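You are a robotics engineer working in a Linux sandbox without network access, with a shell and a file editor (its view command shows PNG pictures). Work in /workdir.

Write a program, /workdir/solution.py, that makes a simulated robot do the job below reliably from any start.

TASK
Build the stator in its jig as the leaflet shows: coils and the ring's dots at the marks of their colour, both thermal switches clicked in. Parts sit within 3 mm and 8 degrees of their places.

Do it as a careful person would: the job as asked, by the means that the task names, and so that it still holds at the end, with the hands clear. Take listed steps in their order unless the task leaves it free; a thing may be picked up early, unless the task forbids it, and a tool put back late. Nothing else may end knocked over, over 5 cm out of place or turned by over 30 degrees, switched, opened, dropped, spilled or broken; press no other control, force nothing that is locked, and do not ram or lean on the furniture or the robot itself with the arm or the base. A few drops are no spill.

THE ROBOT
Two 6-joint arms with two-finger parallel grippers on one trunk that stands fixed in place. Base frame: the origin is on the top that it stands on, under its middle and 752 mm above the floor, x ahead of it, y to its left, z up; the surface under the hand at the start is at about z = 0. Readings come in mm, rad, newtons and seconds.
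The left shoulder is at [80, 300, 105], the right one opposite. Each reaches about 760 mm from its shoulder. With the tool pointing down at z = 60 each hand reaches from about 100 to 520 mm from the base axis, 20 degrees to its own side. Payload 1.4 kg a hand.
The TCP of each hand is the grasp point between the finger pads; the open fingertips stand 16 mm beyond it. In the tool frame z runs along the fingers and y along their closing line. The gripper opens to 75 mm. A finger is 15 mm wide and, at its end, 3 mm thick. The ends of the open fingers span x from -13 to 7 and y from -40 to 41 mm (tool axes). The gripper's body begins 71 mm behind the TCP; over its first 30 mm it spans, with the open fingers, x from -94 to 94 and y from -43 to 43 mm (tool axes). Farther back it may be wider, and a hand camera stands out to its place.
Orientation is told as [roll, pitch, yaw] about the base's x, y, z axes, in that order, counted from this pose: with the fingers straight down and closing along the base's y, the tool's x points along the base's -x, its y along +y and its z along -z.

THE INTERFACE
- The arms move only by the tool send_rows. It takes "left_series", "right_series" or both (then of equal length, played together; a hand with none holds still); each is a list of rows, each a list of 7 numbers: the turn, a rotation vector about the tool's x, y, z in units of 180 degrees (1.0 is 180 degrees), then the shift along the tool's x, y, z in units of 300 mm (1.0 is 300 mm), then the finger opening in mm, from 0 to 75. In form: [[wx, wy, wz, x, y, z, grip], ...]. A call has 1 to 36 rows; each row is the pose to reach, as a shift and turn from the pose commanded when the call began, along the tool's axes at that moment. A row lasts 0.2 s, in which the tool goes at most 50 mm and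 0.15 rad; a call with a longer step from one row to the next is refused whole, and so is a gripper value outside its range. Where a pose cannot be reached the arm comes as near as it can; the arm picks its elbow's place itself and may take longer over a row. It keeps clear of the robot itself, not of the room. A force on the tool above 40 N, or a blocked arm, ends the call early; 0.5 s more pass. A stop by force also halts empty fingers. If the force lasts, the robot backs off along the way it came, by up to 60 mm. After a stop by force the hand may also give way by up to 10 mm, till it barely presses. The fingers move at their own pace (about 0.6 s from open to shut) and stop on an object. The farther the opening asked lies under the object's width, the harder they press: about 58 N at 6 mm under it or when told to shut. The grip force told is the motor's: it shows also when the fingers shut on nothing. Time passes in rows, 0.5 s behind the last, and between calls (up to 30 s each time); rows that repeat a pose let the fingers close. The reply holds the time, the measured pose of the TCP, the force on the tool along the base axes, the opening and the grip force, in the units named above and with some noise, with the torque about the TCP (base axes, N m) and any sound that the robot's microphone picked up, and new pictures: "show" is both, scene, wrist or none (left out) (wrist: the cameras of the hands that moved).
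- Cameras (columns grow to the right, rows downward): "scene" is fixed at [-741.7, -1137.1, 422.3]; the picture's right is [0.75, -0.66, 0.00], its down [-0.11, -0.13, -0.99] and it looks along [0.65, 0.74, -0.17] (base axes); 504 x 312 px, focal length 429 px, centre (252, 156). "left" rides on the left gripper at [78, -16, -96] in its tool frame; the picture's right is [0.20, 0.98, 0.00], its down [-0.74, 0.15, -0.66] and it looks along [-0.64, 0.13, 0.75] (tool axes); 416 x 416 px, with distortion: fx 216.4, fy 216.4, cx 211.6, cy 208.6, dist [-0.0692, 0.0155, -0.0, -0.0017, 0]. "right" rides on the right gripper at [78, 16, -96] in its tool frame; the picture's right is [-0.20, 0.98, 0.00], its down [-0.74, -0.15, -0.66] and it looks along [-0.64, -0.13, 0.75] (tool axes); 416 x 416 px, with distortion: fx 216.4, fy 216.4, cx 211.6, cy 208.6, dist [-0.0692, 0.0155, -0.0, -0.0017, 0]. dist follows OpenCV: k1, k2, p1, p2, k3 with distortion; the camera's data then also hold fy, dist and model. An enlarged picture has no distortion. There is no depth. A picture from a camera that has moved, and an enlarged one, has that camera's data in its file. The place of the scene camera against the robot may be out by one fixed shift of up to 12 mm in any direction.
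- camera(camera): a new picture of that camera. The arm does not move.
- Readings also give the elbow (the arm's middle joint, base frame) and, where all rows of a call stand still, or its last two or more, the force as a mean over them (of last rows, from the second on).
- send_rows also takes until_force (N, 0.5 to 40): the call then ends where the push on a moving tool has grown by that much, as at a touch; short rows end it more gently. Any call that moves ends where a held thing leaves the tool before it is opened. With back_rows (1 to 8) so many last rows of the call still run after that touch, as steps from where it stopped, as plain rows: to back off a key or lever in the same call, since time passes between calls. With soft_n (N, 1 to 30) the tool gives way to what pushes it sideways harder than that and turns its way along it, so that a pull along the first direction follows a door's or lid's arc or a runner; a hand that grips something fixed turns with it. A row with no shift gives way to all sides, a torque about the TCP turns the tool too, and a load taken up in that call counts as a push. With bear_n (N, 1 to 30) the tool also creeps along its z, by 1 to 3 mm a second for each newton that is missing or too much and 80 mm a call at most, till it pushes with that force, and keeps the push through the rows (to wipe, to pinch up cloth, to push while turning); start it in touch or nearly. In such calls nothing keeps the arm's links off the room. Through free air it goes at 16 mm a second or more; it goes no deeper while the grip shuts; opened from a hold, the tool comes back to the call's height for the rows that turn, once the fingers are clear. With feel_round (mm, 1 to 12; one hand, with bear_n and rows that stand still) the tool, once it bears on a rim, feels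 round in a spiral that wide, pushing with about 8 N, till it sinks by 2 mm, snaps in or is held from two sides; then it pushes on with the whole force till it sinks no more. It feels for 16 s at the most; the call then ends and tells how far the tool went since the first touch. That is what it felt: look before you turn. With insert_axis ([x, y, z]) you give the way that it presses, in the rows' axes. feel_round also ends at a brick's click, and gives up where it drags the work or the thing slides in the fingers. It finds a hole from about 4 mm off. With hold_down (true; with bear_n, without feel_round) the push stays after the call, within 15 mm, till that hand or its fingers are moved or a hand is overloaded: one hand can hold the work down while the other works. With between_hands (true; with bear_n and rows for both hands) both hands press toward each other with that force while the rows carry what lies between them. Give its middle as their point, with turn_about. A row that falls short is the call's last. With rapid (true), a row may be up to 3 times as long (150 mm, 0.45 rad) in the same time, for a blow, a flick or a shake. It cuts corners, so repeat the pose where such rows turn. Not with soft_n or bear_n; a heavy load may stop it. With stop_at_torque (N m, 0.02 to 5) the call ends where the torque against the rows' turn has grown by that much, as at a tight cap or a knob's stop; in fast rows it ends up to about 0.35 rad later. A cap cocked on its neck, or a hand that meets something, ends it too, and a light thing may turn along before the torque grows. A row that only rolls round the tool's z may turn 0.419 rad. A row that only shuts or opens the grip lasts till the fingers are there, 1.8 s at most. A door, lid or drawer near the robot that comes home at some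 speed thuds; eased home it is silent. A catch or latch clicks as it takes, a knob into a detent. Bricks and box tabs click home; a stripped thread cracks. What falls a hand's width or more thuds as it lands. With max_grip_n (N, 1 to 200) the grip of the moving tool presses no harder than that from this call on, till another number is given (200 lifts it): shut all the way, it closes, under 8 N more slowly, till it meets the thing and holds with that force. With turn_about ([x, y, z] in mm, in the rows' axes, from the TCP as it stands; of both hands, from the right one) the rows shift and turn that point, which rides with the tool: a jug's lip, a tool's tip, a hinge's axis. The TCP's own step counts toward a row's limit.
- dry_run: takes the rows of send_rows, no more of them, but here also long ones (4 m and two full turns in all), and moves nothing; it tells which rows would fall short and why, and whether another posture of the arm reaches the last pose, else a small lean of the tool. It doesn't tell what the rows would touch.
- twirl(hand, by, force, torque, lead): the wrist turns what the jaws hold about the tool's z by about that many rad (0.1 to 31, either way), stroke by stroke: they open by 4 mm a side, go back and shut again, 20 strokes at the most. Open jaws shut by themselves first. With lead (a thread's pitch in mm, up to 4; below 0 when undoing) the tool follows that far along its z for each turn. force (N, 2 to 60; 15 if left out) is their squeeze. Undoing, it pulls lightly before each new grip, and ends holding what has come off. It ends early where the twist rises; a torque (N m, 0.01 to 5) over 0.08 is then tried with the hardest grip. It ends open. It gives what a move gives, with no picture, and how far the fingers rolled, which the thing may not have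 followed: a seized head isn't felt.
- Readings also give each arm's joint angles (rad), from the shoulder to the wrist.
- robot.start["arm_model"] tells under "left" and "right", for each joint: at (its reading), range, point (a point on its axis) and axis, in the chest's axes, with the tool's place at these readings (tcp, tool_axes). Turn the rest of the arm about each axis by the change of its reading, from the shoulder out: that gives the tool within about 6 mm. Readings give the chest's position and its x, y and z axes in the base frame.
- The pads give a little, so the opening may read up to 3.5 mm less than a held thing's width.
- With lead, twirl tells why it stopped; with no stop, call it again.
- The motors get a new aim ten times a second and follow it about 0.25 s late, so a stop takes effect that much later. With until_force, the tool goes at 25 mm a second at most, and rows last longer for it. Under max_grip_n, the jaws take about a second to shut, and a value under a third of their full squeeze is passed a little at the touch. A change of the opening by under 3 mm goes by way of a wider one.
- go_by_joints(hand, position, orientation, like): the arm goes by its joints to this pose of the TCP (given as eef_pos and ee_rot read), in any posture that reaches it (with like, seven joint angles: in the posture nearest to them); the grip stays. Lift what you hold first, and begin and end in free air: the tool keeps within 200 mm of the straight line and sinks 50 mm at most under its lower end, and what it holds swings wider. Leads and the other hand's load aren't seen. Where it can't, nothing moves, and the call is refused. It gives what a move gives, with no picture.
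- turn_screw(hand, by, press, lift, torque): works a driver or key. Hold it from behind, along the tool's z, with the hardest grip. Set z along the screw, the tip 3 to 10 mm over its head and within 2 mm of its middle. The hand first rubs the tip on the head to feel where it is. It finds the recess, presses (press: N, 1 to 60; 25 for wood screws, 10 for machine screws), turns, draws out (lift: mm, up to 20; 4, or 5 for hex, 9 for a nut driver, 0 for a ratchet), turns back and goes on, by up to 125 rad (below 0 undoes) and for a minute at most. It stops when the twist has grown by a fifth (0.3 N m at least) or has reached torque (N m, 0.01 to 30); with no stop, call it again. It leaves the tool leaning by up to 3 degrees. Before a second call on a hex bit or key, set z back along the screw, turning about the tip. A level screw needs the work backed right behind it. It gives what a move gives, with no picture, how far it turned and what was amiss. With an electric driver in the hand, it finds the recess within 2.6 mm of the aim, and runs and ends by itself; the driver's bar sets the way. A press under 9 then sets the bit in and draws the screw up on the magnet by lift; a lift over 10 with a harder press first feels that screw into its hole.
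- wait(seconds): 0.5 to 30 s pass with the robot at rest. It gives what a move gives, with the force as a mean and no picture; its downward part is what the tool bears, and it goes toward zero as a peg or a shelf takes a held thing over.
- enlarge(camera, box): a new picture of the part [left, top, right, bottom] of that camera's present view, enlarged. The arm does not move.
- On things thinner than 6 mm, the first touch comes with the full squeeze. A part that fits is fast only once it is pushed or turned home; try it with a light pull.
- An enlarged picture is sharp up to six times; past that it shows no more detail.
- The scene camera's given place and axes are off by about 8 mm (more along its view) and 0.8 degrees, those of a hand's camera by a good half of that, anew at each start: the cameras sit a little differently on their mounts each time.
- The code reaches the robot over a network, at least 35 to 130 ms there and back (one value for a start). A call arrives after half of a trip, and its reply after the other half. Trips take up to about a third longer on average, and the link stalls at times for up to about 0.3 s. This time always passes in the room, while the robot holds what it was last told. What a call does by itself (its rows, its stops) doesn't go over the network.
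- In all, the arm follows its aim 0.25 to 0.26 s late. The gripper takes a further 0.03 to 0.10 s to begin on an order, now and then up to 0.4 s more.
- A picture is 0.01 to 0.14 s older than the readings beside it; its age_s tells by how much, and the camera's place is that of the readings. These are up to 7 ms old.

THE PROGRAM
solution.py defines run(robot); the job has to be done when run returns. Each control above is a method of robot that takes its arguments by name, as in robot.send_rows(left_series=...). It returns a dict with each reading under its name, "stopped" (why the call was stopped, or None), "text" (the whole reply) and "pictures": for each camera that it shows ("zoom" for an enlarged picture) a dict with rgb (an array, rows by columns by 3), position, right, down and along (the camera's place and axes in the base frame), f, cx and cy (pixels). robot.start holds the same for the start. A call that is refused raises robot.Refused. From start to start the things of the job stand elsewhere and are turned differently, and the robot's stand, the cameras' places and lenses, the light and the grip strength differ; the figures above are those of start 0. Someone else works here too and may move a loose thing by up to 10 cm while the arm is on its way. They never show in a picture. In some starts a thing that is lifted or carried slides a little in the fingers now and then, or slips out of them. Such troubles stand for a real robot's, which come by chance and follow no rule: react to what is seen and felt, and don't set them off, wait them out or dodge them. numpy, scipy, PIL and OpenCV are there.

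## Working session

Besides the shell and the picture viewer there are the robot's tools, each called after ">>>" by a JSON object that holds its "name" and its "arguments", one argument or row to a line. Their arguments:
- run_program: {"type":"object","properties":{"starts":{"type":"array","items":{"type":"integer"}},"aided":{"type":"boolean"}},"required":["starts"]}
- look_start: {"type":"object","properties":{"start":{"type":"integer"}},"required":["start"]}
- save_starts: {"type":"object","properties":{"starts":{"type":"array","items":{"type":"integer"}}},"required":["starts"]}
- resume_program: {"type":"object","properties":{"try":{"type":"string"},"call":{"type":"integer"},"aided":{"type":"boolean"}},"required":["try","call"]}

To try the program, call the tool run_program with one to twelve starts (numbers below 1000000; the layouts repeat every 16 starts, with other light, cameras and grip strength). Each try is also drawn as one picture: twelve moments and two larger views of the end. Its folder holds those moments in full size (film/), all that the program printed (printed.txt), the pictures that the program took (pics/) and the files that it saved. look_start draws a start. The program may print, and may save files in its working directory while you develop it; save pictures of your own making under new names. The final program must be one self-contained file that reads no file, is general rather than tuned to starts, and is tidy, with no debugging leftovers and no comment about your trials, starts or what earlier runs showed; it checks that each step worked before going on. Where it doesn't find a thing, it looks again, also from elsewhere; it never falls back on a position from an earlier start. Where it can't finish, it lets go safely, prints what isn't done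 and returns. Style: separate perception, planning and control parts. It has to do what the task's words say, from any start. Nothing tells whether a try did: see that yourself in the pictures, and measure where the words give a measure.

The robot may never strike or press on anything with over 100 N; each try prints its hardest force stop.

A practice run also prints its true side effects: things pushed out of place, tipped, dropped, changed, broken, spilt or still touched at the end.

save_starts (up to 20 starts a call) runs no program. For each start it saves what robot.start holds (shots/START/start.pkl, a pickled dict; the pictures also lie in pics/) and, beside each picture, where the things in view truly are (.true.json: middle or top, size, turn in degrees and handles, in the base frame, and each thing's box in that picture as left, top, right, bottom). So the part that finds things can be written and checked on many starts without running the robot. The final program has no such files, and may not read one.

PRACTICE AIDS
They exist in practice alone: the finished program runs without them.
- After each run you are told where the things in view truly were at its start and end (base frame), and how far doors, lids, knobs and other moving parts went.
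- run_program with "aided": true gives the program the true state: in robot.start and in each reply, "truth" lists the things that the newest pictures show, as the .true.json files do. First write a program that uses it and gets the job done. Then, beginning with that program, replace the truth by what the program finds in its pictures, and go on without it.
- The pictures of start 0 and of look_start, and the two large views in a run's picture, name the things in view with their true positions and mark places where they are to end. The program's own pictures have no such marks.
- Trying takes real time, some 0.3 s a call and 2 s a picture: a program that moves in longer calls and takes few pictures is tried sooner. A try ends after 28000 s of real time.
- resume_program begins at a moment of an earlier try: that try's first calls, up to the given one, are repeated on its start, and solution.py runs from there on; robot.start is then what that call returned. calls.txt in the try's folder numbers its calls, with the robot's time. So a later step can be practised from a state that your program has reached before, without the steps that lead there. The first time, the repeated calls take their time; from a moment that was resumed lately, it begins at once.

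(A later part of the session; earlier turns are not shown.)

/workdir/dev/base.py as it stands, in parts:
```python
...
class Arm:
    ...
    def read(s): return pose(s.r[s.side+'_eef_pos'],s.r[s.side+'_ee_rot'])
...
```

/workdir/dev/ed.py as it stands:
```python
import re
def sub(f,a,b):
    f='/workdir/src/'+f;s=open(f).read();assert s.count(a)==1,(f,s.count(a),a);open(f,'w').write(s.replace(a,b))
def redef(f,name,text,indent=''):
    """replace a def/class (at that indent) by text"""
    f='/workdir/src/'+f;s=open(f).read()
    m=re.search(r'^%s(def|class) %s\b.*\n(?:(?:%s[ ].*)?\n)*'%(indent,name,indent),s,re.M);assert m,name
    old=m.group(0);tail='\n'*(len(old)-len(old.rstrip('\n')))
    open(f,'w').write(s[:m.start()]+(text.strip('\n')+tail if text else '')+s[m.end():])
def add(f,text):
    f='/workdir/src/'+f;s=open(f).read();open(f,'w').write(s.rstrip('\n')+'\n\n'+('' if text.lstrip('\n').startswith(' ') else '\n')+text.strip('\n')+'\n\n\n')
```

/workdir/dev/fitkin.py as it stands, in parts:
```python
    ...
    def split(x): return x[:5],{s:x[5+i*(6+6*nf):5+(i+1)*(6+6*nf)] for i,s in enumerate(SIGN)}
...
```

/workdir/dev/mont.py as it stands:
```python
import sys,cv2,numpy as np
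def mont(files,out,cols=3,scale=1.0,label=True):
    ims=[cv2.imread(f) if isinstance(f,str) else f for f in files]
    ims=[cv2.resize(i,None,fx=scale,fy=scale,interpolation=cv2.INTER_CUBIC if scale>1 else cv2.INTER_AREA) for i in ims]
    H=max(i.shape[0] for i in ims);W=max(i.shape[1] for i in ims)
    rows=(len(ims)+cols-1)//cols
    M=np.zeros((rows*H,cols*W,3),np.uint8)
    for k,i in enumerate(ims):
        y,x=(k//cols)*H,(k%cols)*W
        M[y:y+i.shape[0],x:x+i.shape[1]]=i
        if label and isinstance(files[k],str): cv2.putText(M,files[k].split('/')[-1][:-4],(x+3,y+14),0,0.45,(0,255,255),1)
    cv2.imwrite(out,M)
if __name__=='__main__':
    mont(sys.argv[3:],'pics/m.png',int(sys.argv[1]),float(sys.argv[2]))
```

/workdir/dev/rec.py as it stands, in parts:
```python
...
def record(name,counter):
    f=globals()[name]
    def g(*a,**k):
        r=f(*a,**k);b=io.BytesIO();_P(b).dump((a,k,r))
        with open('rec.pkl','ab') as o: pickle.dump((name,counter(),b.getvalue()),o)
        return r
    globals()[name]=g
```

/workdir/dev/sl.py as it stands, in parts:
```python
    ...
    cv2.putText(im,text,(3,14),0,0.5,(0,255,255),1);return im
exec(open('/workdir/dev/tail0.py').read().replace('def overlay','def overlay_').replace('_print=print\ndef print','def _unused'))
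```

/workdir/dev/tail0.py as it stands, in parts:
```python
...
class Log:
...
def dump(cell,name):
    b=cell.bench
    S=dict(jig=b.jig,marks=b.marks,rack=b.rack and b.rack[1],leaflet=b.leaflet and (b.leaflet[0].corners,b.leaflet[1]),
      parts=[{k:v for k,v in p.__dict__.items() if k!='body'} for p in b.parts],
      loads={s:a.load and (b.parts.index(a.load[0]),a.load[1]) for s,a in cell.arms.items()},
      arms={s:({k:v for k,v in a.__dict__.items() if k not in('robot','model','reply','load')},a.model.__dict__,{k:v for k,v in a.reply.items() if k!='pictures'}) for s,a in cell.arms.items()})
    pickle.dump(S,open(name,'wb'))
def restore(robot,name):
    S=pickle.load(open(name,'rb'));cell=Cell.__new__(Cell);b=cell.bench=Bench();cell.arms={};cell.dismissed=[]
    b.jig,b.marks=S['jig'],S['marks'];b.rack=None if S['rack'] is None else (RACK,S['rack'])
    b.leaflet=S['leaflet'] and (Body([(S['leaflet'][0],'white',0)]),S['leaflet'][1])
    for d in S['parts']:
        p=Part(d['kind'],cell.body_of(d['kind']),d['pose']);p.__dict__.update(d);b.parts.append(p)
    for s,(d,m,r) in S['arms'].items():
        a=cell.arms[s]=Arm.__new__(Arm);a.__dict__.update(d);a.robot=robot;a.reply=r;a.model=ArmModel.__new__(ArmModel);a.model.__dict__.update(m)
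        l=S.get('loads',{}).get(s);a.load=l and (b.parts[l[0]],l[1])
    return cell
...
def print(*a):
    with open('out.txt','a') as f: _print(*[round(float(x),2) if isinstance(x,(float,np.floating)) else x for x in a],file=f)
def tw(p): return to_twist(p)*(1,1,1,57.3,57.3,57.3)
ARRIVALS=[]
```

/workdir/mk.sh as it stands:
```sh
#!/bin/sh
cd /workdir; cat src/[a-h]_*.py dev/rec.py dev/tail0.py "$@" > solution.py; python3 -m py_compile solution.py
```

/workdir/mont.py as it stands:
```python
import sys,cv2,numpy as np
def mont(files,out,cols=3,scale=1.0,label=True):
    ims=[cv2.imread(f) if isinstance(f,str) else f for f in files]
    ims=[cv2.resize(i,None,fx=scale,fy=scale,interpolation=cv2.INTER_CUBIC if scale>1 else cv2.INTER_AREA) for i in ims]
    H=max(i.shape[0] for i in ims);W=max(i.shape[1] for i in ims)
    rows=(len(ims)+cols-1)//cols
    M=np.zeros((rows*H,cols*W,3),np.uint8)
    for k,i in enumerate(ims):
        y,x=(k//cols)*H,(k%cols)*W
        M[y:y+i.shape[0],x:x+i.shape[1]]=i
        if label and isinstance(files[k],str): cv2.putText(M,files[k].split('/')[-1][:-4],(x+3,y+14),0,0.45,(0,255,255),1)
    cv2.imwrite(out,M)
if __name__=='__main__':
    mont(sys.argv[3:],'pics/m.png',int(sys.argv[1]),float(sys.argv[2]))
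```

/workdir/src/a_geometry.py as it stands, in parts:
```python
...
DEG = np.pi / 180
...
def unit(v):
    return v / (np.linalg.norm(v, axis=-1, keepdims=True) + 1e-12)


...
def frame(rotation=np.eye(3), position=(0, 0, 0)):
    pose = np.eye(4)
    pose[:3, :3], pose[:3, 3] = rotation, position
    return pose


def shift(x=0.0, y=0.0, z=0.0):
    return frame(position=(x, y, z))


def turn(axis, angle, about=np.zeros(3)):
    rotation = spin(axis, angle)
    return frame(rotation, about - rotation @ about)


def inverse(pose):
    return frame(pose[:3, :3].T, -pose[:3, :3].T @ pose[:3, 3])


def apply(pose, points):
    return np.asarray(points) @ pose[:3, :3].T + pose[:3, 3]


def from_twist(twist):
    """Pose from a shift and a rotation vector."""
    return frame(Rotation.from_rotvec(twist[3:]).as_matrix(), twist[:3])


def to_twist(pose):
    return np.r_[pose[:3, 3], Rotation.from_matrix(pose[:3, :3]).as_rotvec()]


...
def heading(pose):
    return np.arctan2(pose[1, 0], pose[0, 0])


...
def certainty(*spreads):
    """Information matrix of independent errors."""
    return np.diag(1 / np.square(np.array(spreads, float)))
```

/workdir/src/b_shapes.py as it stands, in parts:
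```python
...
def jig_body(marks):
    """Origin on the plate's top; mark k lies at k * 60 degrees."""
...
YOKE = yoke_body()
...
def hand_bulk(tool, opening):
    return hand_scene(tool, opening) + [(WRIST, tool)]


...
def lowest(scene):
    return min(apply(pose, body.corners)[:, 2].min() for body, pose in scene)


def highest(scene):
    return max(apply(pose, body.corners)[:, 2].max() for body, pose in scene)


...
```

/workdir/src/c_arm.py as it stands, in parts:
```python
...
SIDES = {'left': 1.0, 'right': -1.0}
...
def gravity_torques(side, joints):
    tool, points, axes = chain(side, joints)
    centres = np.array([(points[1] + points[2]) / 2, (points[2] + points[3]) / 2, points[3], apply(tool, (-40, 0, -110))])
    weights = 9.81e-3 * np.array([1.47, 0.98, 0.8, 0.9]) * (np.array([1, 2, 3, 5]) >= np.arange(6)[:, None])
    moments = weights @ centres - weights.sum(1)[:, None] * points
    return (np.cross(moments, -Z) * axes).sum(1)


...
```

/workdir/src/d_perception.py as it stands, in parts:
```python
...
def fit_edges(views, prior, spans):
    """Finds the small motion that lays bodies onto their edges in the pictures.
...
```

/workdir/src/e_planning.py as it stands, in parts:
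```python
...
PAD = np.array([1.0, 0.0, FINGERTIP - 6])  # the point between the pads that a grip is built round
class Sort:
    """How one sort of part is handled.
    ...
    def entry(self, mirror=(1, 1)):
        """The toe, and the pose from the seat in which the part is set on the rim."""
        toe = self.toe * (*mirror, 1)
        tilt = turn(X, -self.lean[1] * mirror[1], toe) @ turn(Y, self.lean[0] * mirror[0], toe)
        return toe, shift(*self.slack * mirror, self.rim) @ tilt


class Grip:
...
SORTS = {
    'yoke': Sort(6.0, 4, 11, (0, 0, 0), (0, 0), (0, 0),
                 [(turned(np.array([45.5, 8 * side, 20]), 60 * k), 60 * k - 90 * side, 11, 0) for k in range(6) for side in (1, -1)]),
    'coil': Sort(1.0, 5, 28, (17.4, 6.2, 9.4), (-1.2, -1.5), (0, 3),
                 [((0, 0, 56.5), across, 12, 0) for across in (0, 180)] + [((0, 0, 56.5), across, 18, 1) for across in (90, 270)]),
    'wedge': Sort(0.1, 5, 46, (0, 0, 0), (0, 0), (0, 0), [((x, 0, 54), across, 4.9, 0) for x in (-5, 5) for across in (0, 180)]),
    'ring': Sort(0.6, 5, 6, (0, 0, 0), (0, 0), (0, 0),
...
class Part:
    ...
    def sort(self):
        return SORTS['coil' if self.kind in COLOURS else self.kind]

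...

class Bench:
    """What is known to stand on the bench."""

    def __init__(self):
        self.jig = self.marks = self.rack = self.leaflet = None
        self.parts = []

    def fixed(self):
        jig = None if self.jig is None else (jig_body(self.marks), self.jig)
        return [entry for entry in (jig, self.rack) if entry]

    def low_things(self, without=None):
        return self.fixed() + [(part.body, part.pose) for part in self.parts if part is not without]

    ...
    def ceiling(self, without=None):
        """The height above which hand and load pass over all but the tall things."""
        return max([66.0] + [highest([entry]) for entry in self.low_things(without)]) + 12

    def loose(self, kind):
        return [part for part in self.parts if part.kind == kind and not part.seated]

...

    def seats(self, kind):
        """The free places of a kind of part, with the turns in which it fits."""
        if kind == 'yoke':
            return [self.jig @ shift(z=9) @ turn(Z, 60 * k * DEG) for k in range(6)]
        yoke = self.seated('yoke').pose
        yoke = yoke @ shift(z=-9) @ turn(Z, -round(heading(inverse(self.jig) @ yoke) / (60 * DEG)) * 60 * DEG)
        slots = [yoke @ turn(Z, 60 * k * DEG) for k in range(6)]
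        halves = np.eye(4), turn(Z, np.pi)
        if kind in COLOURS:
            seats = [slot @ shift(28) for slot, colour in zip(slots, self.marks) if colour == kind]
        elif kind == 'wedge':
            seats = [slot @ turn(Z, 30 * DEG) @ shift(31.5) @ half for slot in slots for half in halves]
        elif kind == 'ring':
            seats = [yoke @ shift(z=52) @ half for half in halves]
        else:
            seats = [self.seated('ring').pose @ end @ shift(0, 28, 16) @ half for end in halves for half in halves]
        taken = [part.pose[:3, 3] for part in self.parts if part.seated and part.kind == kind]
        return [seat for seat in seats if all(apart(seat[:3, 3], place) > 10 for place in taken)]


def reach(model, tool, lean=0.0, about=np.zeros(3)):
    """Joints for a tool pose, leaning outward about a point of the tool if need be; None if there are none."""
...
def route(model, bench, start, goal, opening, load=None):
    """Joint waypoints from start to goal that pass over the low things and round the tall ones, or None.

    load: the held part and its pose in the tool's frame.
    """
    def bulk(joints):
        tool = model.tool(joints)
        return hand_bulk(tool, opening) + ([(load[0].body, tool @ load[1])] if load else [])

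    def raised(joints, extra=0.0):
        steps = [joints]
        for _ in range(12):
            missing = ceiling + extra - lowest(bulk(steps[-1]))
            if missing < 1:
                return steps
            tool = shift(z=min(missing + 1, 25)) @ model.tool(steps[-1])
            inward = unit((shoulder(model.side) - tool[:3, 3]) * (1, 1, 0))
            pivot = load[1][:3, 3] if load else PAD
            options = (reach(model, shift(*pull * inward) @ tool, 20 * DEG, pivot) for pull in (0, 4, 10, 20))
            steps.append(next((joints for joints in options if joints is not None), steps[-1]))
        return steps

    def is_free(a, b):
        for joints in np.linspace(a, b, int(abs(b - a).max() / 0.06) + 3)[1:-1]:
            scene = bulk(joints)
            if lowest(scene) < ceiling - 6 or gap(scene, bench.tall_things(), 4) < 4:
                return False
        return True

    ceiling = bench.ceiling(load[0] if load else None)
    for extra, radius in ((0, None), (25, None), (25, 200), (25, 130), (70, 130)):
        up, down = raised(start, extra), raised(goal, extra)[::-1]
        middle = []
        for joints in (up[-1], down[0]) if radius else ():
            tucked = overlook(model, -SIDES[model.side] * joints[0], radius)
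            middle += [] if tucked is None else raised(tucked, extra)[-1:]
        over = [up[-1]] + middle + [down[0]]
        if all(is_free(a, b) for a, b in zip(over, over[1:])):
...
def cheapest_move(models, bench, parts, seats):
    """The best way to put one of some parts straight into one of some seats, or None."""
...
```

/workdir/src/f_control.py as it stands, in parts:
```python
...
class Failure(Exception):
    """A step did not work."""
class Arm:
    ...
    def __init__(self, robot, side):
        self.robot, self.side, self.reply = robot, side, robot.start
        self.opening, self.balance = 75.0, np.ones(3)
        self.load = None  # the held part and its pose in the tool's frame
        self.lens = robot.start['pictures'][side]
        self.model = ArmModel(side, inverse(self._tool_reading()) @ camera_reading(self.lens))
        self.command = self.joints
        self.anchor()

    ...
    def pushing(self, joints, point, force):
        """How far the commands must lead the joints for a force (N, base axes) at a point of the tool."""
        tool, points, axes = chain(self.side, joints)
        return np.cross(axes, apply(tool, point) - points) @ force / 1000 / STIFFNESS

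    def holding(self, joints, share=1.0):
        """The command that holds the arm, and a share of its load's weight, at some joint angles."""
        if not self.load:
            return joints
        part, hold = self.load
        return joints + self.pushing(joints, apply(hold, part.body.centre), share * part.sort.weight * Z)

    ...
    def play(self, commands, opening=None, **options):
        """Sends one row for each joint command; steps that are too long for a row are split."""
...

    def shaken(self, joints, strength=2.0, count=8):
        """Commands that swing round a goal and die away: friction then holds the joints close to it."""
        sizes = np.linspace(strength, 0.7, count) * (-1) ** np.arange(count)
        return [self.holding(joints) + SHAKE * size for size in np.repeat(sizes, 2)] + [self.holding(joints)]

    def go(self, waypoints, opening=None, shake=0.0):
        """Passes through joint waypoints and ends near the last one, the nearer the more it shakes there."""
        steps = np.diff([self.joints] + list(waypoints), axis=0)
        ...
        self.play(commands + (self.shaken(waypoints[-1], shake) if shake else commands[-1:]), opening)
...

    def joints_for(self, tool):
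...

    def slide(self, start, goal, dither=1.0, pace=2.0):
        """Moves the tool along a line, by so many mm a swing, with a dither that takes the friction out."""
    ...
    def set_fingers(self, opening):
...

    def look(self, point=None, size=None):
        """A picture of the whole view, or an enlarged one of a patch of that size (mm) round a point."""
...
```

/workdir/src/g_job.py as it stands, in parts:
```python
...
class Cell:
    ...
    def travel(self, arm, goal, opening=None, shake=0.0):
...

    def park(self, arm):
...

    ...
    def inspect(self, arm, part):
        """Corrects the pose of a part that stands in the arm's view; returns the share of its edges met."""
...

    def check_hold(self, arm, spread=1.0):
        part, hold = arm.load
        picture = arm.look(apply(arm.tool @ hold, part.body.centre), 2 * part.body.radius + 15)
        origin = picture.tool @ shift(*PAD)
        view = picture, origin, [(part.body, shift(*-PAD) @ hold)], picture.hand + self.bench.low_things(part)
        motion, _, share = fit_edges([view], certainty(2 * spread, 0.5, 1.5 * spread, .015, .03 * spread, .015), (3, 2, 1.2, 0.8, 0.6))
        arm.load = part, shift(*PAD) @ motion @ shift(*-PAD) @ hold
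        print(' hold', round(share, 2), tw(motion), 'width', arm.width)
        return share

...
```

>>> {"name": "resume_program", "arguments": {
  "try": "runs/019_start0",
  "call": 162
}}

```text
start 0: the program ran to its end; ended at 398 s after 67 calls; force stops 0; side effects: ss coil is still touched; picture: runs/025_start0/film.png
truly, at the start (base frame, mm): stator yoke middle [411.0, 198.0, 14.0], turned -94.0 degrees; red coil middle [177.0, 90.0, 32.0], turned 35.0 degrees; slot wedge middle [400.0, -130.0, 33.0], turned 0.0 degrees; yellow coil middle [402.0, 425.0, 32.0], turned 76.0 degrees; slot wedge middle [400.0, -166.0, 33.0], turned 0.0 degrees; blue coil middle [204.0, 248.0, 32.0], turned 138.0 degrees; slot wedge middle [400.0, -202.0, 33.0], turned 0.0 degrees; red coil middle [397.0, 333.0, 32.0], turned -31.0 degrees; slot wedge middle [400.0, -238.0, 33.0], turned 0.0 degrees; yellow coil middle [280.0, 263.0, 32.0], turned -1.0 degrees; slot wedge middle [400.0, -274.0, 33.0], turned 0.0 degrees; blue coil middle [330.0, 326.0, 32.0], turned 78.0 degrees; slot wedge middle [400.0, -310.0, 33.0], turned 0.0 degrees; link ring middle [188.0, -112.0, 12.0], turned -120.0 degrees; thermal switch middle [293.0, -284.0, 12.0], turned 45.0 degrees; wire spool middle [700.0, -420.0, 50.0], turned -82.0 degrees
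truly, at the end (base frame, mm): stator yoke middle [330.0, 41.0, 31.0], turned -150.0 degrees; red coil middle [329.0, 74.0, 65.0], turned 90.0 degrees; slot wedge middle [400.0, -130.0, 33.0], turned 0.0 degrees; yellow coil middle [402.0, 425.0, 32.0], turned 76.0 degrees; slot wedge middle [400.0, -166.0, 33.0], turned 0.0 degrees; blue coil middle [204.0, 248.0, 32.0], turned 138.0 degrees; slot wedge middle [400.0, -202.0, 33.0], turned 0.0 degrees; red coil middle [397.0, 333.0, 32.0], turned -31.0 degrees; slot wedge middle [400.0, -238.0, 33.0], turned 0.0 degrees; yellow coil middle [280.0, 263.0, 32.0], turned -1.0 degrees; slot wedge middle [400.0, -274.0, 33.0], turned 0.0 degrees; blue coil middle [330.0, 326.0, 32.0], turned 78.0 degrees; slot wedge middle [400.0, -310.0, 33.0], turned 0.0 degrees; link ring middle [188.0, -112.0, 12.0], turned -120.0 degrees; thermal switch middle [288.0, -163.0, 12.0], turned -88.0 degrees; thermal switch middle [293.0, -284.0, 12.0], turned 45.0 degrees
```

```bash
cd /workdir && cut -c1-200 runs/025_start0/out.txt
```

```text
 hold 0.68 [ 0.62 -0.16 -0.05  0.21 -0.08  0.91] width 11.5
-- 3 -1.5 0
touch [-0.78  0.06 -3.39] [-1.8  0.8 -0.5]
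-- 3 -1.5 1
touch [-1.86  0.4  -1.91] [ 0.9 -0.3  1.6]
[[0.9, 1.7, -10.6]] [  0.72   0.91 -10.4 ]
-- 3 -1.5 2
touch [-1.03 -0.04 -2.57] [0.5 0.6 1. ]
-- 3 -1.5 3
touch [-1.25  0.42 -2.24] [ 1.2 -1.4  2.1]
[[0.9, 1.0, -11.0]] [  0.77   0.58 -11.08]
-- 3 -1.5 4
touch [-2.01 -0.96 -0.34] [ 0.9 -1.3  4.2]
[[-1.3, -0.2, -0.8], [3.1, 1.6, -5.6]] [ 0.78  0.64 -5.4 ]
-- 3 -1.5 5
touch [-1.68  0.51 -1.88] [-0.3 -0.2  0.4]
[[1.3, 0.9, -10.9]] [  0.87   0.71 -10.77]
-- 0 -1.5 0
touch [-2.   -1.1   0.22] [ 1.6 -0.9  4.8]
[[-1.9, -0.1, -0.1], [-1.1, 0.6, -0.2], [2.9, 2.9, -5.6]] [ 1.01  0.89 -5.67]
-- 0 -1.5 1
touch [-1.02  0.3  -1.88] [0.1 0.2 1.7]
[[1.0, 1.5, -10.7]] [  1.09   0.99 -10.56]
-- 0 -1.5 2
touch [-1.3   0.34 -1.6 ] [-0.6 -0.3  0.3]
[[1.3, 1.2, -10.3]] [  1.07   0.66 -10.4 ]
-- 0 -1.5 3
touch [-1.3   1.62  0.24] [ 1.  -1.8  3.3]
[[-1.0, 1.9, 0.0], [1.2, -0.1, -5.1]] [ 1.   -0.28 -5.1 ]
-- 0 -1.5 4
touch [-1.73 -2.14  0.16] [ 0.6 -0.1  2.5]
[[-2.0, -0.1, -0.2], [2.2, 3.5, -4.7]] [ 1.01  0.88 -4.65]
-- 0 -1.5 5
touch [-1.36  1.7   0.23] [0.  0.1 2.1]
[[-1.4, 2.0, 0.1], [1.4, -0.2, -6.0]] [ 1.04 -0.29 -5.79]
 hold 0.73 [-0.44  0.06  0.41 -0.39  2.06  0.03] width 11.2
```

```bash
cd /workdir && cat > /tmp/e.py <<'E'
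exec(open('/workdir/dev/ed.py').read())
sub('e_planning.py',"class Bench:",'''class Load:
    """A part in the fingers; slip is how it has moved from the planned grip, as a twist about the pads."""

    def __init__(self, part, grip, slip):
        self.part, self.grip, self.slip = part, grip, slip

    @property
    def pose(self):
        return shift(*PAD) @ from_twist(self.slip) @ shift(*-PAD) @ inverse(self.grip.tool)


class Bench:''')
sub('e_planning.py','''    """Joint waypoints from start to goal that pass over the low things and round the tall ones, or None.

    load: the held part and its pose in the tool's frame.
    """''','''    """Joint waypoints from start to goal that pass over the low things and round the tall ones, or None."""''')
sub('e_planning.py',"(load[0].body, tool @ load[1])","(load.part.body, tool @ load.pose)")
sub('e_planning.py',"pivot = load[1][:3, 3]","pivot = load.pose[:3, 3]")
sub('e_planning.py',"bench.ceiling(load[0] if load else None)","bench.ceiling(load and load.part)")
sub('e_planning.py',"(17.4, 6.2, 9.4), (-1.2, -1.5), (0, 3)","(17.4, 6.2, 9.4), (-1, -1), (0, 2)")
sub('e_planning.py',"Sort(0.1, 5, 46,","Sort(0.1, 5, 58,")
sub('f_control.py',"self.load = None  # the held part and its pose in the tool's frame","self.load = None")
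sub('f_control.py','''        part, hold = self.load
        return joints + self.pushing(joints, apply(hold, part.body.centre), share * part.sort.weight * Z)''','''        part = self.load.part
        return joints + self.pushing(joints, apply(self.load.pose, part.body.centre), share * part.sort.weight * Z)''')
s=open('/workdir/src/g_job.py').read()
s=s[:s.index('    def check_hold')]+'''    def check_hold(self, arm):
        """Measures how the part lies in the fingers; returns the share of its edges met."""
        load = arm.load
        load.slip = load.slip * (1, 0, 1, 0, 1, 0)
        picture = arm.look(apply(arm.tool @ load.pose, load.part.body.centre), 2 * load.part.body.radius + 15)
        view = (picture, picture.tool @ shift(*PAD), [(load.part.body, shift(*-PAD) @ load.pose)],
                picture.hand + self.bench.low_things(load.part))
        motion, _, share = fit_edges([view], certainty(1.5, 0.4, 1, .008, .03, .008), (3, 2, 1.2, 0.8, 0.6))
        load.slip = to_twist(motion @ from_twist(load.slip))
        print(' hold', round(share, 2), tw(from_twist(load.slip)), 'width', arm.width)  #dbg
        return share

    def pick(self, arm, part, grip):
        opening = grip.width + 12
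        above = max(8, highest([(part.body, part.pose)]) + 10 - lowest(hand_bulk(part.pose @ grip.tool, opening)))
        self.travel(arm, arm.joints_for(shift(z=above + 10) @ part.pose @ grip.tool), opening)
        self.inspect(arm, part)
        arm.go([arm.joints_for(shift(z=above) @ part.pose @ grip.tool)], shake=2)
        self.inspect(arm, part)
        arm.slide(shift(z=above) @ part.pose @ grip.tool, part.pose @ grip.tool, pace=4)
        self.inspect(arm, part)
        slip = to_twist(inverse(arm.tool @ shift(*PAD)) @ part.pose @ grip.tool @ shift(*PAD))
        print(' at grip', tw(from_twist(slip)))  #dbg
        arm.set_fingers(0)
        if abs(arm.width - grip.width) > 3.5:
            raise Failure('no grip')
        start, arm.load = arm.tool, Load(part, grip, slip)
        arm.go([arm.joints_for(shift(z=z) @ start) for z in (0, 0, 5, 10, 15, 20, 30)])
        self.check_hold(arm)

    def register(self, arm, guide=None):
        """Looks at the jig and corrects the pose of a part that is seated in it.

        Returns the motion from the world as known to the world as this view has it, and the tool's pose.
        """
        bench, picture = self.bench, arm.look(self.bench.jig[:3, 3], 200)
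        held = arm.load and arm.load.part
        others = picture.hand + ([(held.body, picture.tool @ arm.load.pose)] if held else [])
        seated = [part for part in bench.parts if part.seated and part is not held]
        view = picture, bench.jig, [(jig_body(bench.marks), np.eye(4))], others + [(part.body, part.pose) for part in seated]
        motion, _, share = fit_edges([view], certainty(2, 2, 1, .003, .003, .01), (3, 1.5, 0.8, 0.6))
        world = bench.jig @ motion @ inverse(bench.jig)
        print('   world', round(share, 2), tw(motion))  #dbg
        if guide:
            others += [(body, world @ pose) for body, pose in bench.fixed() + [(part.body, part.pose) for part in seated if part is not guide]]
            view = picture, world @ guide.pose, [(guide.body, np.eye(4))], others
            motion, _, share = fit_edges([view], certainty(1, 1, .2, 1e-4, 1e-4, .02), (1.5, 0.8, 0.6))
            print('   guide', round(share, 2), tw(motion))  #dbg
            guide.pose = guide.pose @ shift(motion[0, 3], motion[1, 3]) @ turn(Z, heading(motion))
        return world, picture.tool


class Insertion:
    """Threads the part that an arm holds into a seat."""

    def __init__(self, cell, arm, seat):
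        self.cell, self.arm, self.sort = cell, arm, arm.load.part.sort
        self.guide = cell.bench.guide(arm.load.part.kind)
        self.from_guide = inverse(self.guide.pose) @ seat if self.guide else seat
        self.seat, self.toe = seat, np.zeros(3)

    def tool_at(self, pose):
        return self.seat @ pose @ inverse(self.arm.load.pose)

    def joints_at(self, pose):
        return self.arm.joints_for(self.tool_at(pose))

    def offset(self, look=False):
        """Where the toe is, from its place in the seat."""
        tool = self.arm.tool
        if look:
            world, tool = self.cell.register(self.arm, self.guide)
            self.seat = world @ (self.guide.pose @ self.from_guide if self.guide else self.from_guide)
        pose = inverse(self.seat) @ tool @ self.arm.load.pose
        print('  offset', look, apply(pose, self.toe) - self.toe, tw(pose)[3:], self.arm.reply[self.arm.side + '_contact_force'], SOUND(self.arm))  #dbg
        return apply(pose, self.toe) - self.toe

    def bear(self, joints, forces, dither=0.0):
        self.arm.bear(joints, apply(self.arm.load.pose, self.toe), np.array(forces) @ self.seat[:3, :3].T, dither)

    def shove(self):
        """Slides the part over the rim that it rests on toward its hole; tells whether it has sunk in."""
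        start, joints = self.offset(look=True), self.arm.joints
        way = unit(-start * (1, 1, 0))
        for force in (1.2, 1.8, 2.4, 3.0, 3.7, 4.4):
            self.bear(joints, [force * way - 5 * Z] * 5, 0.5)
            now = self.offset()
            if now[2] < start[2] - 2.5:
                return True
            if now @ way > 1.5 + 0.7 * force:
                break
        return False

    def enter(self, pose, entry):
        """From a pose above the seat, sets the part on the rim and gets its toe into the hole."""
        self.arm.slide(self.tool_at(pose), self.tool_at(shift(z=3) @ entry), pace=5)
        self.bear(self.joints_at(entry), [-force * Z for force in (0, 1, 2, 3, 4, 4)])
        return self.offset()[2] < self.sort.rim - 2.5 or self.shove()

    def descend(self):
        """Slides the part down its hole and presses it home; tells whether it got there."""
        lift = self.offset()[2]
        for _ in range(9):
            goal = max(0.0, lift - 14)
            self.arm.slide(self.tool_at(shift(z=lift)), self.tool_at(shift(z=goal)), pace=3.5)
            if goal == 0:
                self.bear(self.joints_at(np.eye(4)), [-self.sort.push * share * Z for share in (.3, .6, 1, 1, 1, 1, 1, 1, 1)], 0.8)
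            lift = self.offset()[2]
            if lift < 2 and goal == 0:
                return True
            if lift > goal + 3.5 or goal == 0:
                if not self.shove():
                    return False
                lift = self.offset()[2]
        return False

    def run(self):
        cell, arm, part = self.cell, self.arm, self.arm.load.part
        pose = shift(z=max(cell.bench.ceiling(part) - self.seat[2, 3] - 6, self.sort.rim + 6))
        cell.travel(arm, reach(arm.model, self.tool_at(pose), 20 * DEG, arm.load.pose[:3, 3]), shake=1.6)
        for mirror in ((1, 1), (1, -1)) * 3:
            cell.check_hold(arm)
            self.toe, entry = self.sort.entry(mirror)
            self.offset(look=True)
            CHECKPOINT(cell, 'above ' + part.kind)  #dbg
            if self.enter(pose, entry) and self.descend():
                return self.release()
            pose = shift(z=self.sort.rim + 6)
            arm.slide(self.tool_at(shift(z=self.offset()[2])), self.tool_at(pose), pace=6)
        raise Failure('it does not go in')

    def release(self):
        cell, arm, load = self.cell, self.arm, self.arm.load
        cell.check_hold(arm)
        self.offset(look=True)
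        load.part.pose = self.guide.pose @ self.from_guide if self.guide else self.from_guide
        load.part.seated, arm.load = True, None
        arm.play([arm.joints] * 2)
        arm.set_fingers(load.grip.width + 5)
        start = arm.tool
        arm.go([arm.joints_for(shift(z=z) @ start) for z in (3, 8, 14, 22, 30)])
        world, _ = cell.register(arm)
        part = load.part
        picture = arm.look(part.centre, 2 * part.body.radius + 20)
        others = picture.hand + [(body, world @ pose) for body, pose in cell.bench.low_things(part)]
        motion, _, share = fit_edges([(picture, world @ part.pose, [(part.body, np.eye(4))], others)],
                                     certainty(1, 1, 2, .01, .01, .03), (3, 1.5, 0.8, 0.6))
        print(' seated', round(share, 2), tw(motion))  #dbg


'''
open('/workdir/src/g_job.py','w').write(s)
sub('e_planning.py',"    def seats(self, kind):",'''    def guide(self, kind):
        """The seated part that gives a kind of part its place."""
        return None if kind == 'yoke' else self.seated('ring' if kind == 'switch' else 'yoke')

    def seats(self, kind):''')
t=open('/workdir/dev/tail0.py').read()
t=t.replace("(b.parts.index(a.load[0]),a.load[1])","(b.parts.index(a.load.part),a.load.grip.__dict__,a.load.slip)").replace("a.load=l and (b.parts[l[0]],l[1])","a.load=l and Load(b.parts[l[0]],Grip(**l[1]),l[2])")
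t+='''
def SOUND(arm): return [l for l in arm.reply['text'].split('\\n') if 'sound' in l or 'click' in l or 'thud' in l] or ''
def CHECKPOINT(cell,tag):
    n=cell.arms['left'].robot.n;dump(cell,'state%d.pkl'%n);print('#',n,tag,round(time.process_time()),round(time.time()-T0));pickle.dump(ARRIVALS,open('arrivals.pkl','wb'))
T0=time.time()
'''
open('/workdir/dev/tail0.py','w').write(t)
E
python3 /tmp/e.py
cat > dev/do.py <<'E'
def do(cell,robot,kind):
    b=cell.bench;models={s:a.model for s,a in cell.arms.items()}
    m=cheapest_move(models,b,b.loose(kind),b.seats(kind));arm=cell.arms[m.side]
    print('==',kind,m.side,m.cost,robot.n)
    if getattr(cell,'last',m.side)!=m.side: cell.park(cell.arms[cell.last])
    cell.last=m.side
    cell.pick(arm,m.part,m.grip)
    Insertion(cell,arm,m.goal).run()
    CHECKPOINT(cell,'done '+kind)
E
cat > dev/x7.py <<'E'
def run(robot):
    robot=Log(robot);robot.n=104;cell=restore(robot,'/workdir/runs/013_start0/state104.pkl')
    record('fit_edges',lambda:robot.n)
    for kind in ['yoke']+['red']*2+['yellow']*2+['blue']*2+['wedge']*6: do(cell,robot,kind)
E
./mk.sh dev/do.py dev/x7.py
```

```text
(no output)
```

>>> {"name": "resume_program", "arguments": {
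  "try": "runs/013_start0",
  "call": 104
}}

```text
start 0: the program crashed; ended at 293 s after 81 calls; force stops 0; side effects: ss yoke is still touched; picture: runs/026_start0/film.png
truly, at the start (base frame, mm): stator yoke middle [411.0, 198.0, 14.0], turned -94.0 degrees; red coil middle [177.0, 90.0, 32.0], turned 35.0 degrees; slot wedge middle [400.0, -130.0, 33.0], turned 0.0 degrees; yellow coil middle [402.0, 425.0, 32.0], turned 76.0 degrees; slot wedge middle [400.0, -166.0, 33.0], turned 0.0 degrees; blue coil middle [204.0, 248.0, 32.0], turned 138.0 degrees; slot wedge middle [400.0, -202.0, 33.0], turned 0.0 degrees; red coil middle [397.0, 333.0, 32.0], turned -31.0 degrees; slot wedge middle [400.0, -238.0, 33.0], turned 0.0 degrees; yellow coil middle [280.0, 263.0, 32.0], turned -1.0 degrees; slot wedge middle [400.0, -274.0, 33.0], turned 0.0 degrees; blue coil middle [330.0, 326.0, 32.0], turned 78.0 degrees; slot wedge middle [400.0, -310.0, 33.0], turned 0.0 degrees; link ring middle [188.0, -112.0, 12.0], turned -120.0 degrees; thermal switch middle [293.0, -284.0, 12.0], turned 45.0 degrees; wire spool middle [700.0, -420.0, 50.0], turned -82.0 degrees
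truly, at the end (base frame, mm): stator yoke middle [327.0, 42.0, 45.0], turned -150.0 degrees; red coil middle [177.0, 90.0, 32.0], turned 35.0 degrees; slot wedge middle [400.0, -130.0, 33.0], turned 0.0 degrees; yellow coil middle [402.0, 425.0, 32.0], turned 76.0 degrees; slot wedge middle [400.0, -166.0, 33.0], turned 0.0 degrees; blue coil middle [204.0, 248.0, 32.0], turned 138.0 degrees; slot wedge middle [400.0, -202.0, 33.0], turned 0.0 degrees; red coil middle [397.0, 333.0, 32.0], turned -31.0 degrees; slot wedge middle [400.0, -238.0, 33.0], turned 0.0 degrees; yellow coil middle [280.0, 263.0, 32.0], turned -1.0 degrees; slot wedge middle [400.0, -274.0, 33.0], turned 0.0 degrees; blue coil middle [330.0, 326.0, 32.0], turned 78.0 degrees; slot wedge middle [400.0, -310.0, 33.0], turned 0.0 degrees; link ring middle [188.0, -112.0, 12.0], turned -120.0 degrees; thermal switch middle [288.0, -163.0, 12.0], turned -88.0 degrees; thermal switch middle [293.0, -284.0, 12.0], turned 45.0 degrees
Traceback (most recent call last):
  File "solution.py", line 1594, in run
    for kind in ['yoke']+['red']*2+['yellow']*2+['blue']*2+['wedge']*6: do(cell,robot,kind)
                                                                        ~~^^^^^^^^^^^^^^^^^
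  File "solution.py", line 1589, in do
    Insertion(cell,arm,m.goal).run()
    ~~~~~~~~~~~~~~~~~~~~~~~~~~~~~~^^
  File "solution.py", line 1485, in run
    raise Failure('it does not go in')
<run_path>.Failure: it does not go in
```

```bash
cd /workdir; cut -c1-150 runs/026_start0/out.txt | head -50
```

```text
== yoke left 0.61 104
 inspect 0.71 [ 0.22 -0.45  0.16  0.11 -0.06 -0.05]
 inspect 0.75 [ 1.37  1.39  0.1  -0.02  0.02  0.29]
 inspect 0.76 [-0.92 -1.7   0.18 -0.02 -0.   -0.19]
 at grip [ 1.13 -1.21 -0.11 -0.11 -0.14  0.38]
 hold 0.98 [-0.31  0.   -0.06 -0.09 -0.09 -0.01] width 10.8
 hold 0.94 [-0.41 -0.01 -0.01 -0.12 -0.12  0.01] width 10.8
   world 1.0 [-1.05  1.53  0.54  0.15  0.1   0.01]
  offset True [-3.82  1.75 53.03] [ 0.48  0.79 -0.1 ] [0.3, -0.1, -5.4] 
# 116 above yoke 7 23
  offset False [-3.24  1.32  9.34] [0.63 0.57 0.11] [0.7, 1.1, -3.6] 
   world 1.0 [-0.9   0.55  0.4   0.07  0.12  0.05]
  offset True [-3.88  0.9   9.44] [0.54 0.62 0.05] [0.7, 1.1, -3.6] 
  offset False [-3.21  2.02  9.41] [0.5  0.6  0.28] [1.8, 0.5, -0.9] 
  offset False [-2.67  2.24  9.28] [0.58 0.45 0.4 ] [-0.4, -0.7, -0.8] 
  offset False [-3.   -0.43  9.25] [ 0.58  0.46 -0.03] [-1.3, 2.2, -1.9] 
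  offset False [-1.01  0.34  9.48] [0.39 0.22 0.21] [0.5, 0.5, 0.5] 
  offset False [5.46 1.92 8.85] [ 0.79 -1.11  0.44] [1.3, -0.6, -1.2] 
  offset False [5.46 1.92 8.85] [ 0.79 -1.11  0.44] [1.3, -0.6, -1.2] 
 hold 0.88 [-0.41  0.01  0.04 -0.12 -0.06 -0.01] width 10.8
   world 1.0 [-1.13  1.81  0.    0.28  0.02 -0.05]
  offset True [-3.01 -0.45 15.05] [-0.02  0.72  0.03] [-2.4, 0.9, -7.0] 
# 127 above yoke 8 40
  offset False [-2.2   0.7   9.78] [0.67 0.58 0.04] [-0.4, 1.2, -3.2] 
   world 1.0 [-1.5   1.36  0.39  0.07  0.13 -0.1 ]
  offset True [-2.8   1.08  9.36] [0.56 0.77 0.04] [-0.4, 1.2, -3.2] 
  offset False [-1.78  1.9   9.27] [0.61 0.66 0.2 ] [-2.6, 2.1, -3.4] 
  offset False [-1.62  1.52  9.38] [0.51 0.61 0.21] [-0.2, 1.1, 0.2] 
  offset False [-1.42  1.45  9.38] [0.51 0.61 0.22] [0.4, 2.3, -0.8] 
  offset False [3.9  1.7  9.25] [ 0.38 -0.56  0.29] [0.0, 1.8, -0.6] 
  offset False [3.94 1.23 9.11] [ 0.38 -0.55  0.28] [-0.4, 1.0, -1.8] 
  offset False [4.04 0.65 8.97] [ 0.38 -0.55  0.26] [-1.2, 3.7, -0.9] 
  offset False [4.04 0.65 8.97] [ 0.38 -0.55  0.26] [-1.2, 3.7, -0.9] 
 hold 0.88 [-0.42 -0.01  0.02 -0.16 -0.05 -0.03] width 10.8
   world 1.0 [-1.24  1.53  0.08  0.31  0.   -0.  ]
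  offset True [-3.47 -1.72 14.38] [-0.03  0.63 -0.11] [-1.2, 1.3, -7.9] 
# 139 above yoke 8 56
  offset False [-3.5   0.27  9.23] [0.52 0.66 0.  ] [0.2, -0.1, -2.9] 
   world 1.0 [-0.78  0.31  0.47  0.06  0.13  0.05]
  offset True [-4.22 -0.33  9.14] [0.4  0.96 0.01] [0.2, -0.1, -2.9] 
  offset False [-3.98 -1.51  8.77] [ 0.53  0.89 -0.15] [0.2, 1.8, -0.8] 
  offset False [-3.38 -0.04  8.8 ] [0.42 0.84 0.18] [-0.7, 1.9, -0.9] 
  offset False [-3.2  -0.38  8.74] [0.47 0.74 0.12] [0.1, 0.4, 0.3] 
  offset False [-2.98 -0.46  8.73] [0.47 0.74 0.16] [-0.7, 0.4, 0.1] 
  offset False [2.4  0.4  7.07] [ 0.5  -0.46  0.28] [-1.8, 2.0, -2.8] 
  offset False [2.47 0.15 6.95] [ 0.61 -0.53  0.12] [-4.2, 2.4, -3.1] 
  offset False [2.47 0.15 6.95] [ 0.61 -0.53  0.12] [-4.2, 2.4, -3.1] 
 hold 0.88 [-0.42  0.01  0.04 -0.15 -0.03 -0.02] width 10.8
   world 0.99 [-1.02  1.03  0.33  0.09  0.15 -0.03]
  offset True [-3.44 -0.77 13.86] [-0.02  0.95 -0.19] [1.3, -0.3, -5.3] 
```

```bash
cd /workdir && cat > /tmp/a.py <<'E'
exec(open('/workdir/dev/sl.py').read())
for s,g,j,sh,l in pickle.load(open('runs/026_start0/arrivals.pkl','rb')): print(s,(j-g)/DEG,sh,l,gravity_torques(s,g))
for st in (0,5):
  H=pickle.load(open(f'runs/013_start{st}/H.pkl','rb'))
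  for side in SIDES:
    D=np.array([(j-c)/DEG for s,c,j,f,t in H if s==side]);print(side,len(D),D.mean(0),D.std(0))
S=pickle.load(open('runs/026_start0/state116.pkl','rb'));d,m,r=S['arms']['left'];j=np.delete(r['left_joint angles'],2);print('cmd-joints',(d['command']-j)/DEG,r['left_contact_force'],r['left_wrist_torque'])
for n in (127,139,151,163):
  try: S=pickle.load(open(f'runs/026_start0/state{n}.pkl','rb'))
  except: continue
  d,m,r=S['arms']['left'];j=np.delete(r['left_joint angles'],2);print('cmd-joints',(d['command']-j)/DEG,r['left_contact_force'],r['left_wrist_torque'])
cell=restore(None,'runs/026_start0/state116.pkl');a=cell.arms['left'];print((a.holding(a.joints)-a.joints)/DEG,apply(a.load.pose,YOKE.centre),a.joints)
E
python3 /tmp/a.py
```

```text
left [-0.22 -0.03  0.26 -0.24 -0.04 -0.18] 2 False [ 0.    8.1   5.16 -0.09  0.03  0.  ]
left [ 0.11 -0.02  0.38  0.5   0.21  0.11] 1.6 True [ 0.    9.16  5.32 -0.1   0.02  0.  ]
left 24 [-0.06 -0.16  0.19  0.   -0.13 -0.08] [0.42 0.58 0.75 0.54 0.39 0.58]
right 24 [ 0.04  0.01  0.23 -0.11  0.02 -0.08] [0.36 0.74 0.87 0.56 0.39 0.34]
left 24 [ 0.04  0.11 -0.01 -0.04 -0.04 -0.13] [0.33 0.5  0.62 0.51 0.36 0.49]
right 18 [ 0.06  0.04  0.24 -0.04 -0.1  -0.11] [0.35 0.61 0.6  0.53 0.43 0.48]
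cmd-joints [-0.15 -1.47 -1.34  0.2  -2.27 -0.22] [0.3, -0.1, -5.4] [0.31, 0.09, -0.05]
cmd-joints [-0.16 -1.76 -1.12  0.2  -1.96 -0.21] [-2.4, 0.9, -7.0] [0.24, 0.08, 0.02]
cmd-joints [-0.06 -1.73 -1.35  0.4  -1.93 -0.22] [-1.2, 1.3, -7.9] [0.24, 0.11, -0.01]
cmd-joints [-0.07 -1.81 -1.3   0.4  -1.96 -0.11] [1.3, -0.3, -5.3] [0.3, 0.08, -0.04]
cmd-joints [-0.09 -1.71 -1.4   0.33 -1.95 -0.13] [-0.2, -0.7, -5.7] [0.3, 0.07, 0.04]
[ 0.   -1.47 -0.98  0.87 -1.94 -0.15] [ -7.41 -45.5   14.07] [0.6  0.45 1.38 1.39 1.58 0.57]
```

```bash
cd /workdir && cat > /tmp/e.py <<'E'
exec(open('/workdir/dev/ed.py').read())
sub('f_control.py',"strength=2.0, count=8","strength=2.0, count=10")
sub('f_control.py',"np.linspace(strength, 0.7, count)","np.linspace(strength, 0.45, count)")
sub('g_job.py',"        self.seat, self.toe = seat, np.zeros(3)\n","        self.seat, self.toe = seat, np.zeros(3)\n        self.aim, self.sightings = np.zeros(3), (0.8 / (0.4 + 0.35 * self.sort.weight)) ** 2\n")
sub('g_job.py',"return self.seat @ pose @ inverse","return self.seat @ shift(*self.aim) @ pose @ inverse")
redef('g_job.py','shove','''
    def line_up(self, pose, look=False):
        """Learns from how far the toe hangs from a pose in free air; returns that distance."""
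        error = self.offset(look) - apply(pose, self.toe) + self.toe
        self.sightings += 1
        self.aim -= np.clip(error, -5, 5) / self.sightings
        return np.hypot(*error[:2])

    def shove(self):
        """Slides the part over the rim that it rests on toward its hole, till it sinks or has passed it."""
        start, joints = self.offset(look=True), self.arm.joints
        way = unit(-start * (1, 1, 0))
        for force in np.arange(1.0, 4.7, 0.4):
            self.bear(joints, [(force - less) * way - 5 * Z for less in (0.3, 0.2, 0.1, 0, 0)], 0.7)
            now = self.offset()
            if now[2] < start[2] - 1.8 or now @ way > 1.2 + 0.6 * force:
                break
''','    ')
redef('g_job.py','enter','''
    def enter(self, pose, entry):
        """From a pose above the seat, sets the part on the rim and gets its toe into the hole."""
        above = shift(z=3.5) @ entry
        self.arm.slide(self.tool_at(pose), self.tool_at(above), pace=5)
        for _ in range(3):
            if self.line_up(above, look=True) < 1.4:
                break
            self.arm.go([self.joints_at(above)], shake=1.6)
        self.bear(self.joints_at(entry), [-force * Z for force in (0, 1, 2, 3, 4, 4)])
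        if self.offset()[2] > self.sort.rim - 2:
            self.shove()
''','    ')
redef('g_job.py','descend','''
    def descend(self):
        """Slides the part down its hole and presses it home; tells whether it got there."""
        lift, jams = self.offset()[2], 0
        while jams < 2:
            goal = max(0.0, lift - 14)
            self.arm.slide(self.tool_at(shift(z=lift)), self.tool_at(shift(z=goal)), pace=3.5)
            if goal == 0:
                self.bear(self.joints_at(np.eye(4)), [-self.sort.push * share * Z for share in (.3, .6, 1, 1, 1, 1, 1, 1, 1)], 0.8)
            lift = self.offset()[2]
            if lift < 2 and goal == 0:
                return True
            if lift > goal + 3.5 or goal == 0:
                jams += 1
                if jams < 2:
                    self.shove()
                    lift = self.offset()[2]
        return False
''','    ')
sub('g_job.py',"            self.offset(look=True)\n            CHECK","            self.line_up(pose, look=True)\n            CHECK")
sub('g_job.py',"            if self.enter(pose, entry) and self.descend():","            self.enter(pose, entry)\n            if self.descend():")
sub('e_planning.py',"Sort(6.0,","Sort(6.5,")
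E
python3 /tmp/e.py; ./mk.sh dev/do.py dev/x7.py
```

```text
(no output)
```

>>> {"name": "resume_program", "arguments": {
  "try": "runs/013_start0",
  "call": 104
}}

```text
start 0: the program crashed; ended at 577 s after 196 calls; force stops 0; side effects: ss coil is still touched; picture: runs/027_start0/film.png
truly, at the start (base frame, mm): stator yoke middle [411.0, 198.0, 14.0], turned -94.0 degrees; red coil middle [177.0, 90.0, 32.0], turned 35.0 degrees; slot wedge middle [400.0, -130.0, 33.0], turned 0.0 degrees; yellow coil middle [402.0, 425.0, 32.0], turned 76.0 degrees; slot wedge middle [400.0, -166.0, 33.0], turned 0.0 degrees; blue coil middle [204.0, 248.0, 32.0], turned 138.0 degrees; slot wedge middle [400.0, -202.0, 33.0], turned 0.0 degrees; red coil middle [397.0, 333.0, 32.0], turned -31.0 degrees; slot wedge middle [400.0, -238.0, 33.0], turned 0.0 degrees; yellow coil middle [280.0, 263.0, 32.0], turned -1.0 degrees; slot wedge middle [400.0, -274.0, 33.0], turned 0.0 degrees; blue coil middle [330.0, 326.0, 32.0], turned 78.0 degrees; slot wedge middle [400.0, -310.0, 33.0], turned 0.0 degrees; link ring middle [188.0, -112.0, 12.0], turned -120.0 degrees; thermal switch middle [293.0, -284.0, 12.0], turned 45.0 degrees; wire spool middle [700.0, -420.0, 50.0], turned -82.0 degrees
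truly, at the end (base frame, mm): stator yoke middle [330.0, 41.0, 31.0], turned -150.0 degrees; red coil middle [331.0, 73.0, 67.0], turned 91.0 degrees; slot wedge middle [400.0, -130.0, 33.0], turned 0.0 degrees; yellow coil middle [402.0, 425.0, 32.0], turned 76.0 degrees; slot wedge middle [400.0, -166.0, 33.0], turned 0.0 degrees; blue coil middle [204.0, 248.0, 32.0], turned 138.0 degrees; slot wedge middle [400.0, -202.0, 33.0], turned 0.0 degrees; red coil middle [397.0, 333.0, 32.0], turned -31.0 degrees; slot wedge middle [400.0, -238.0, 33.0], turned 0.0 degrees; yellow coil middle [280.0, 263.0, 32.0], turned -1.0 degrees; slot wedge middle [400.0, -274.0, 33.0], turned 0.0 degrees; blue coil middle [330.0, 326.0, 32.0], turned 78.0 degrees; slot wedge middle [400.0, -310.0, 33.0], turned 0.0 degrees; link ring middle [188.0, -112.0, 12.0], turned -120.0 degrees; thermal switch middle [288.0, -163.0, 12.0], turned -88.0 degrees; thermal switch middle [293.0, -284.0, 12.0], turned 45.0 degrees
Traceback (most recent call last):
  File "solution.py", line 1607, in run
    for kind in ['yoke']+['red']*2+['yellow']*2+['blue']*2+['wedge']*6: do(cell,robot,kind)
                                                                        ~~^^^^^^^^^^^^^^^^^
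  File "solution.py", line 1602, in do
    Insertion(cell,arm,m.goal).run()
    ~~~~~~~~~~~~~~~~~~~~~~~~~~~~~~^^
  File "solution.py", line 1498, in run
    raise Failure('it does not go in')
<run_path>.Failure: it does not go in
```

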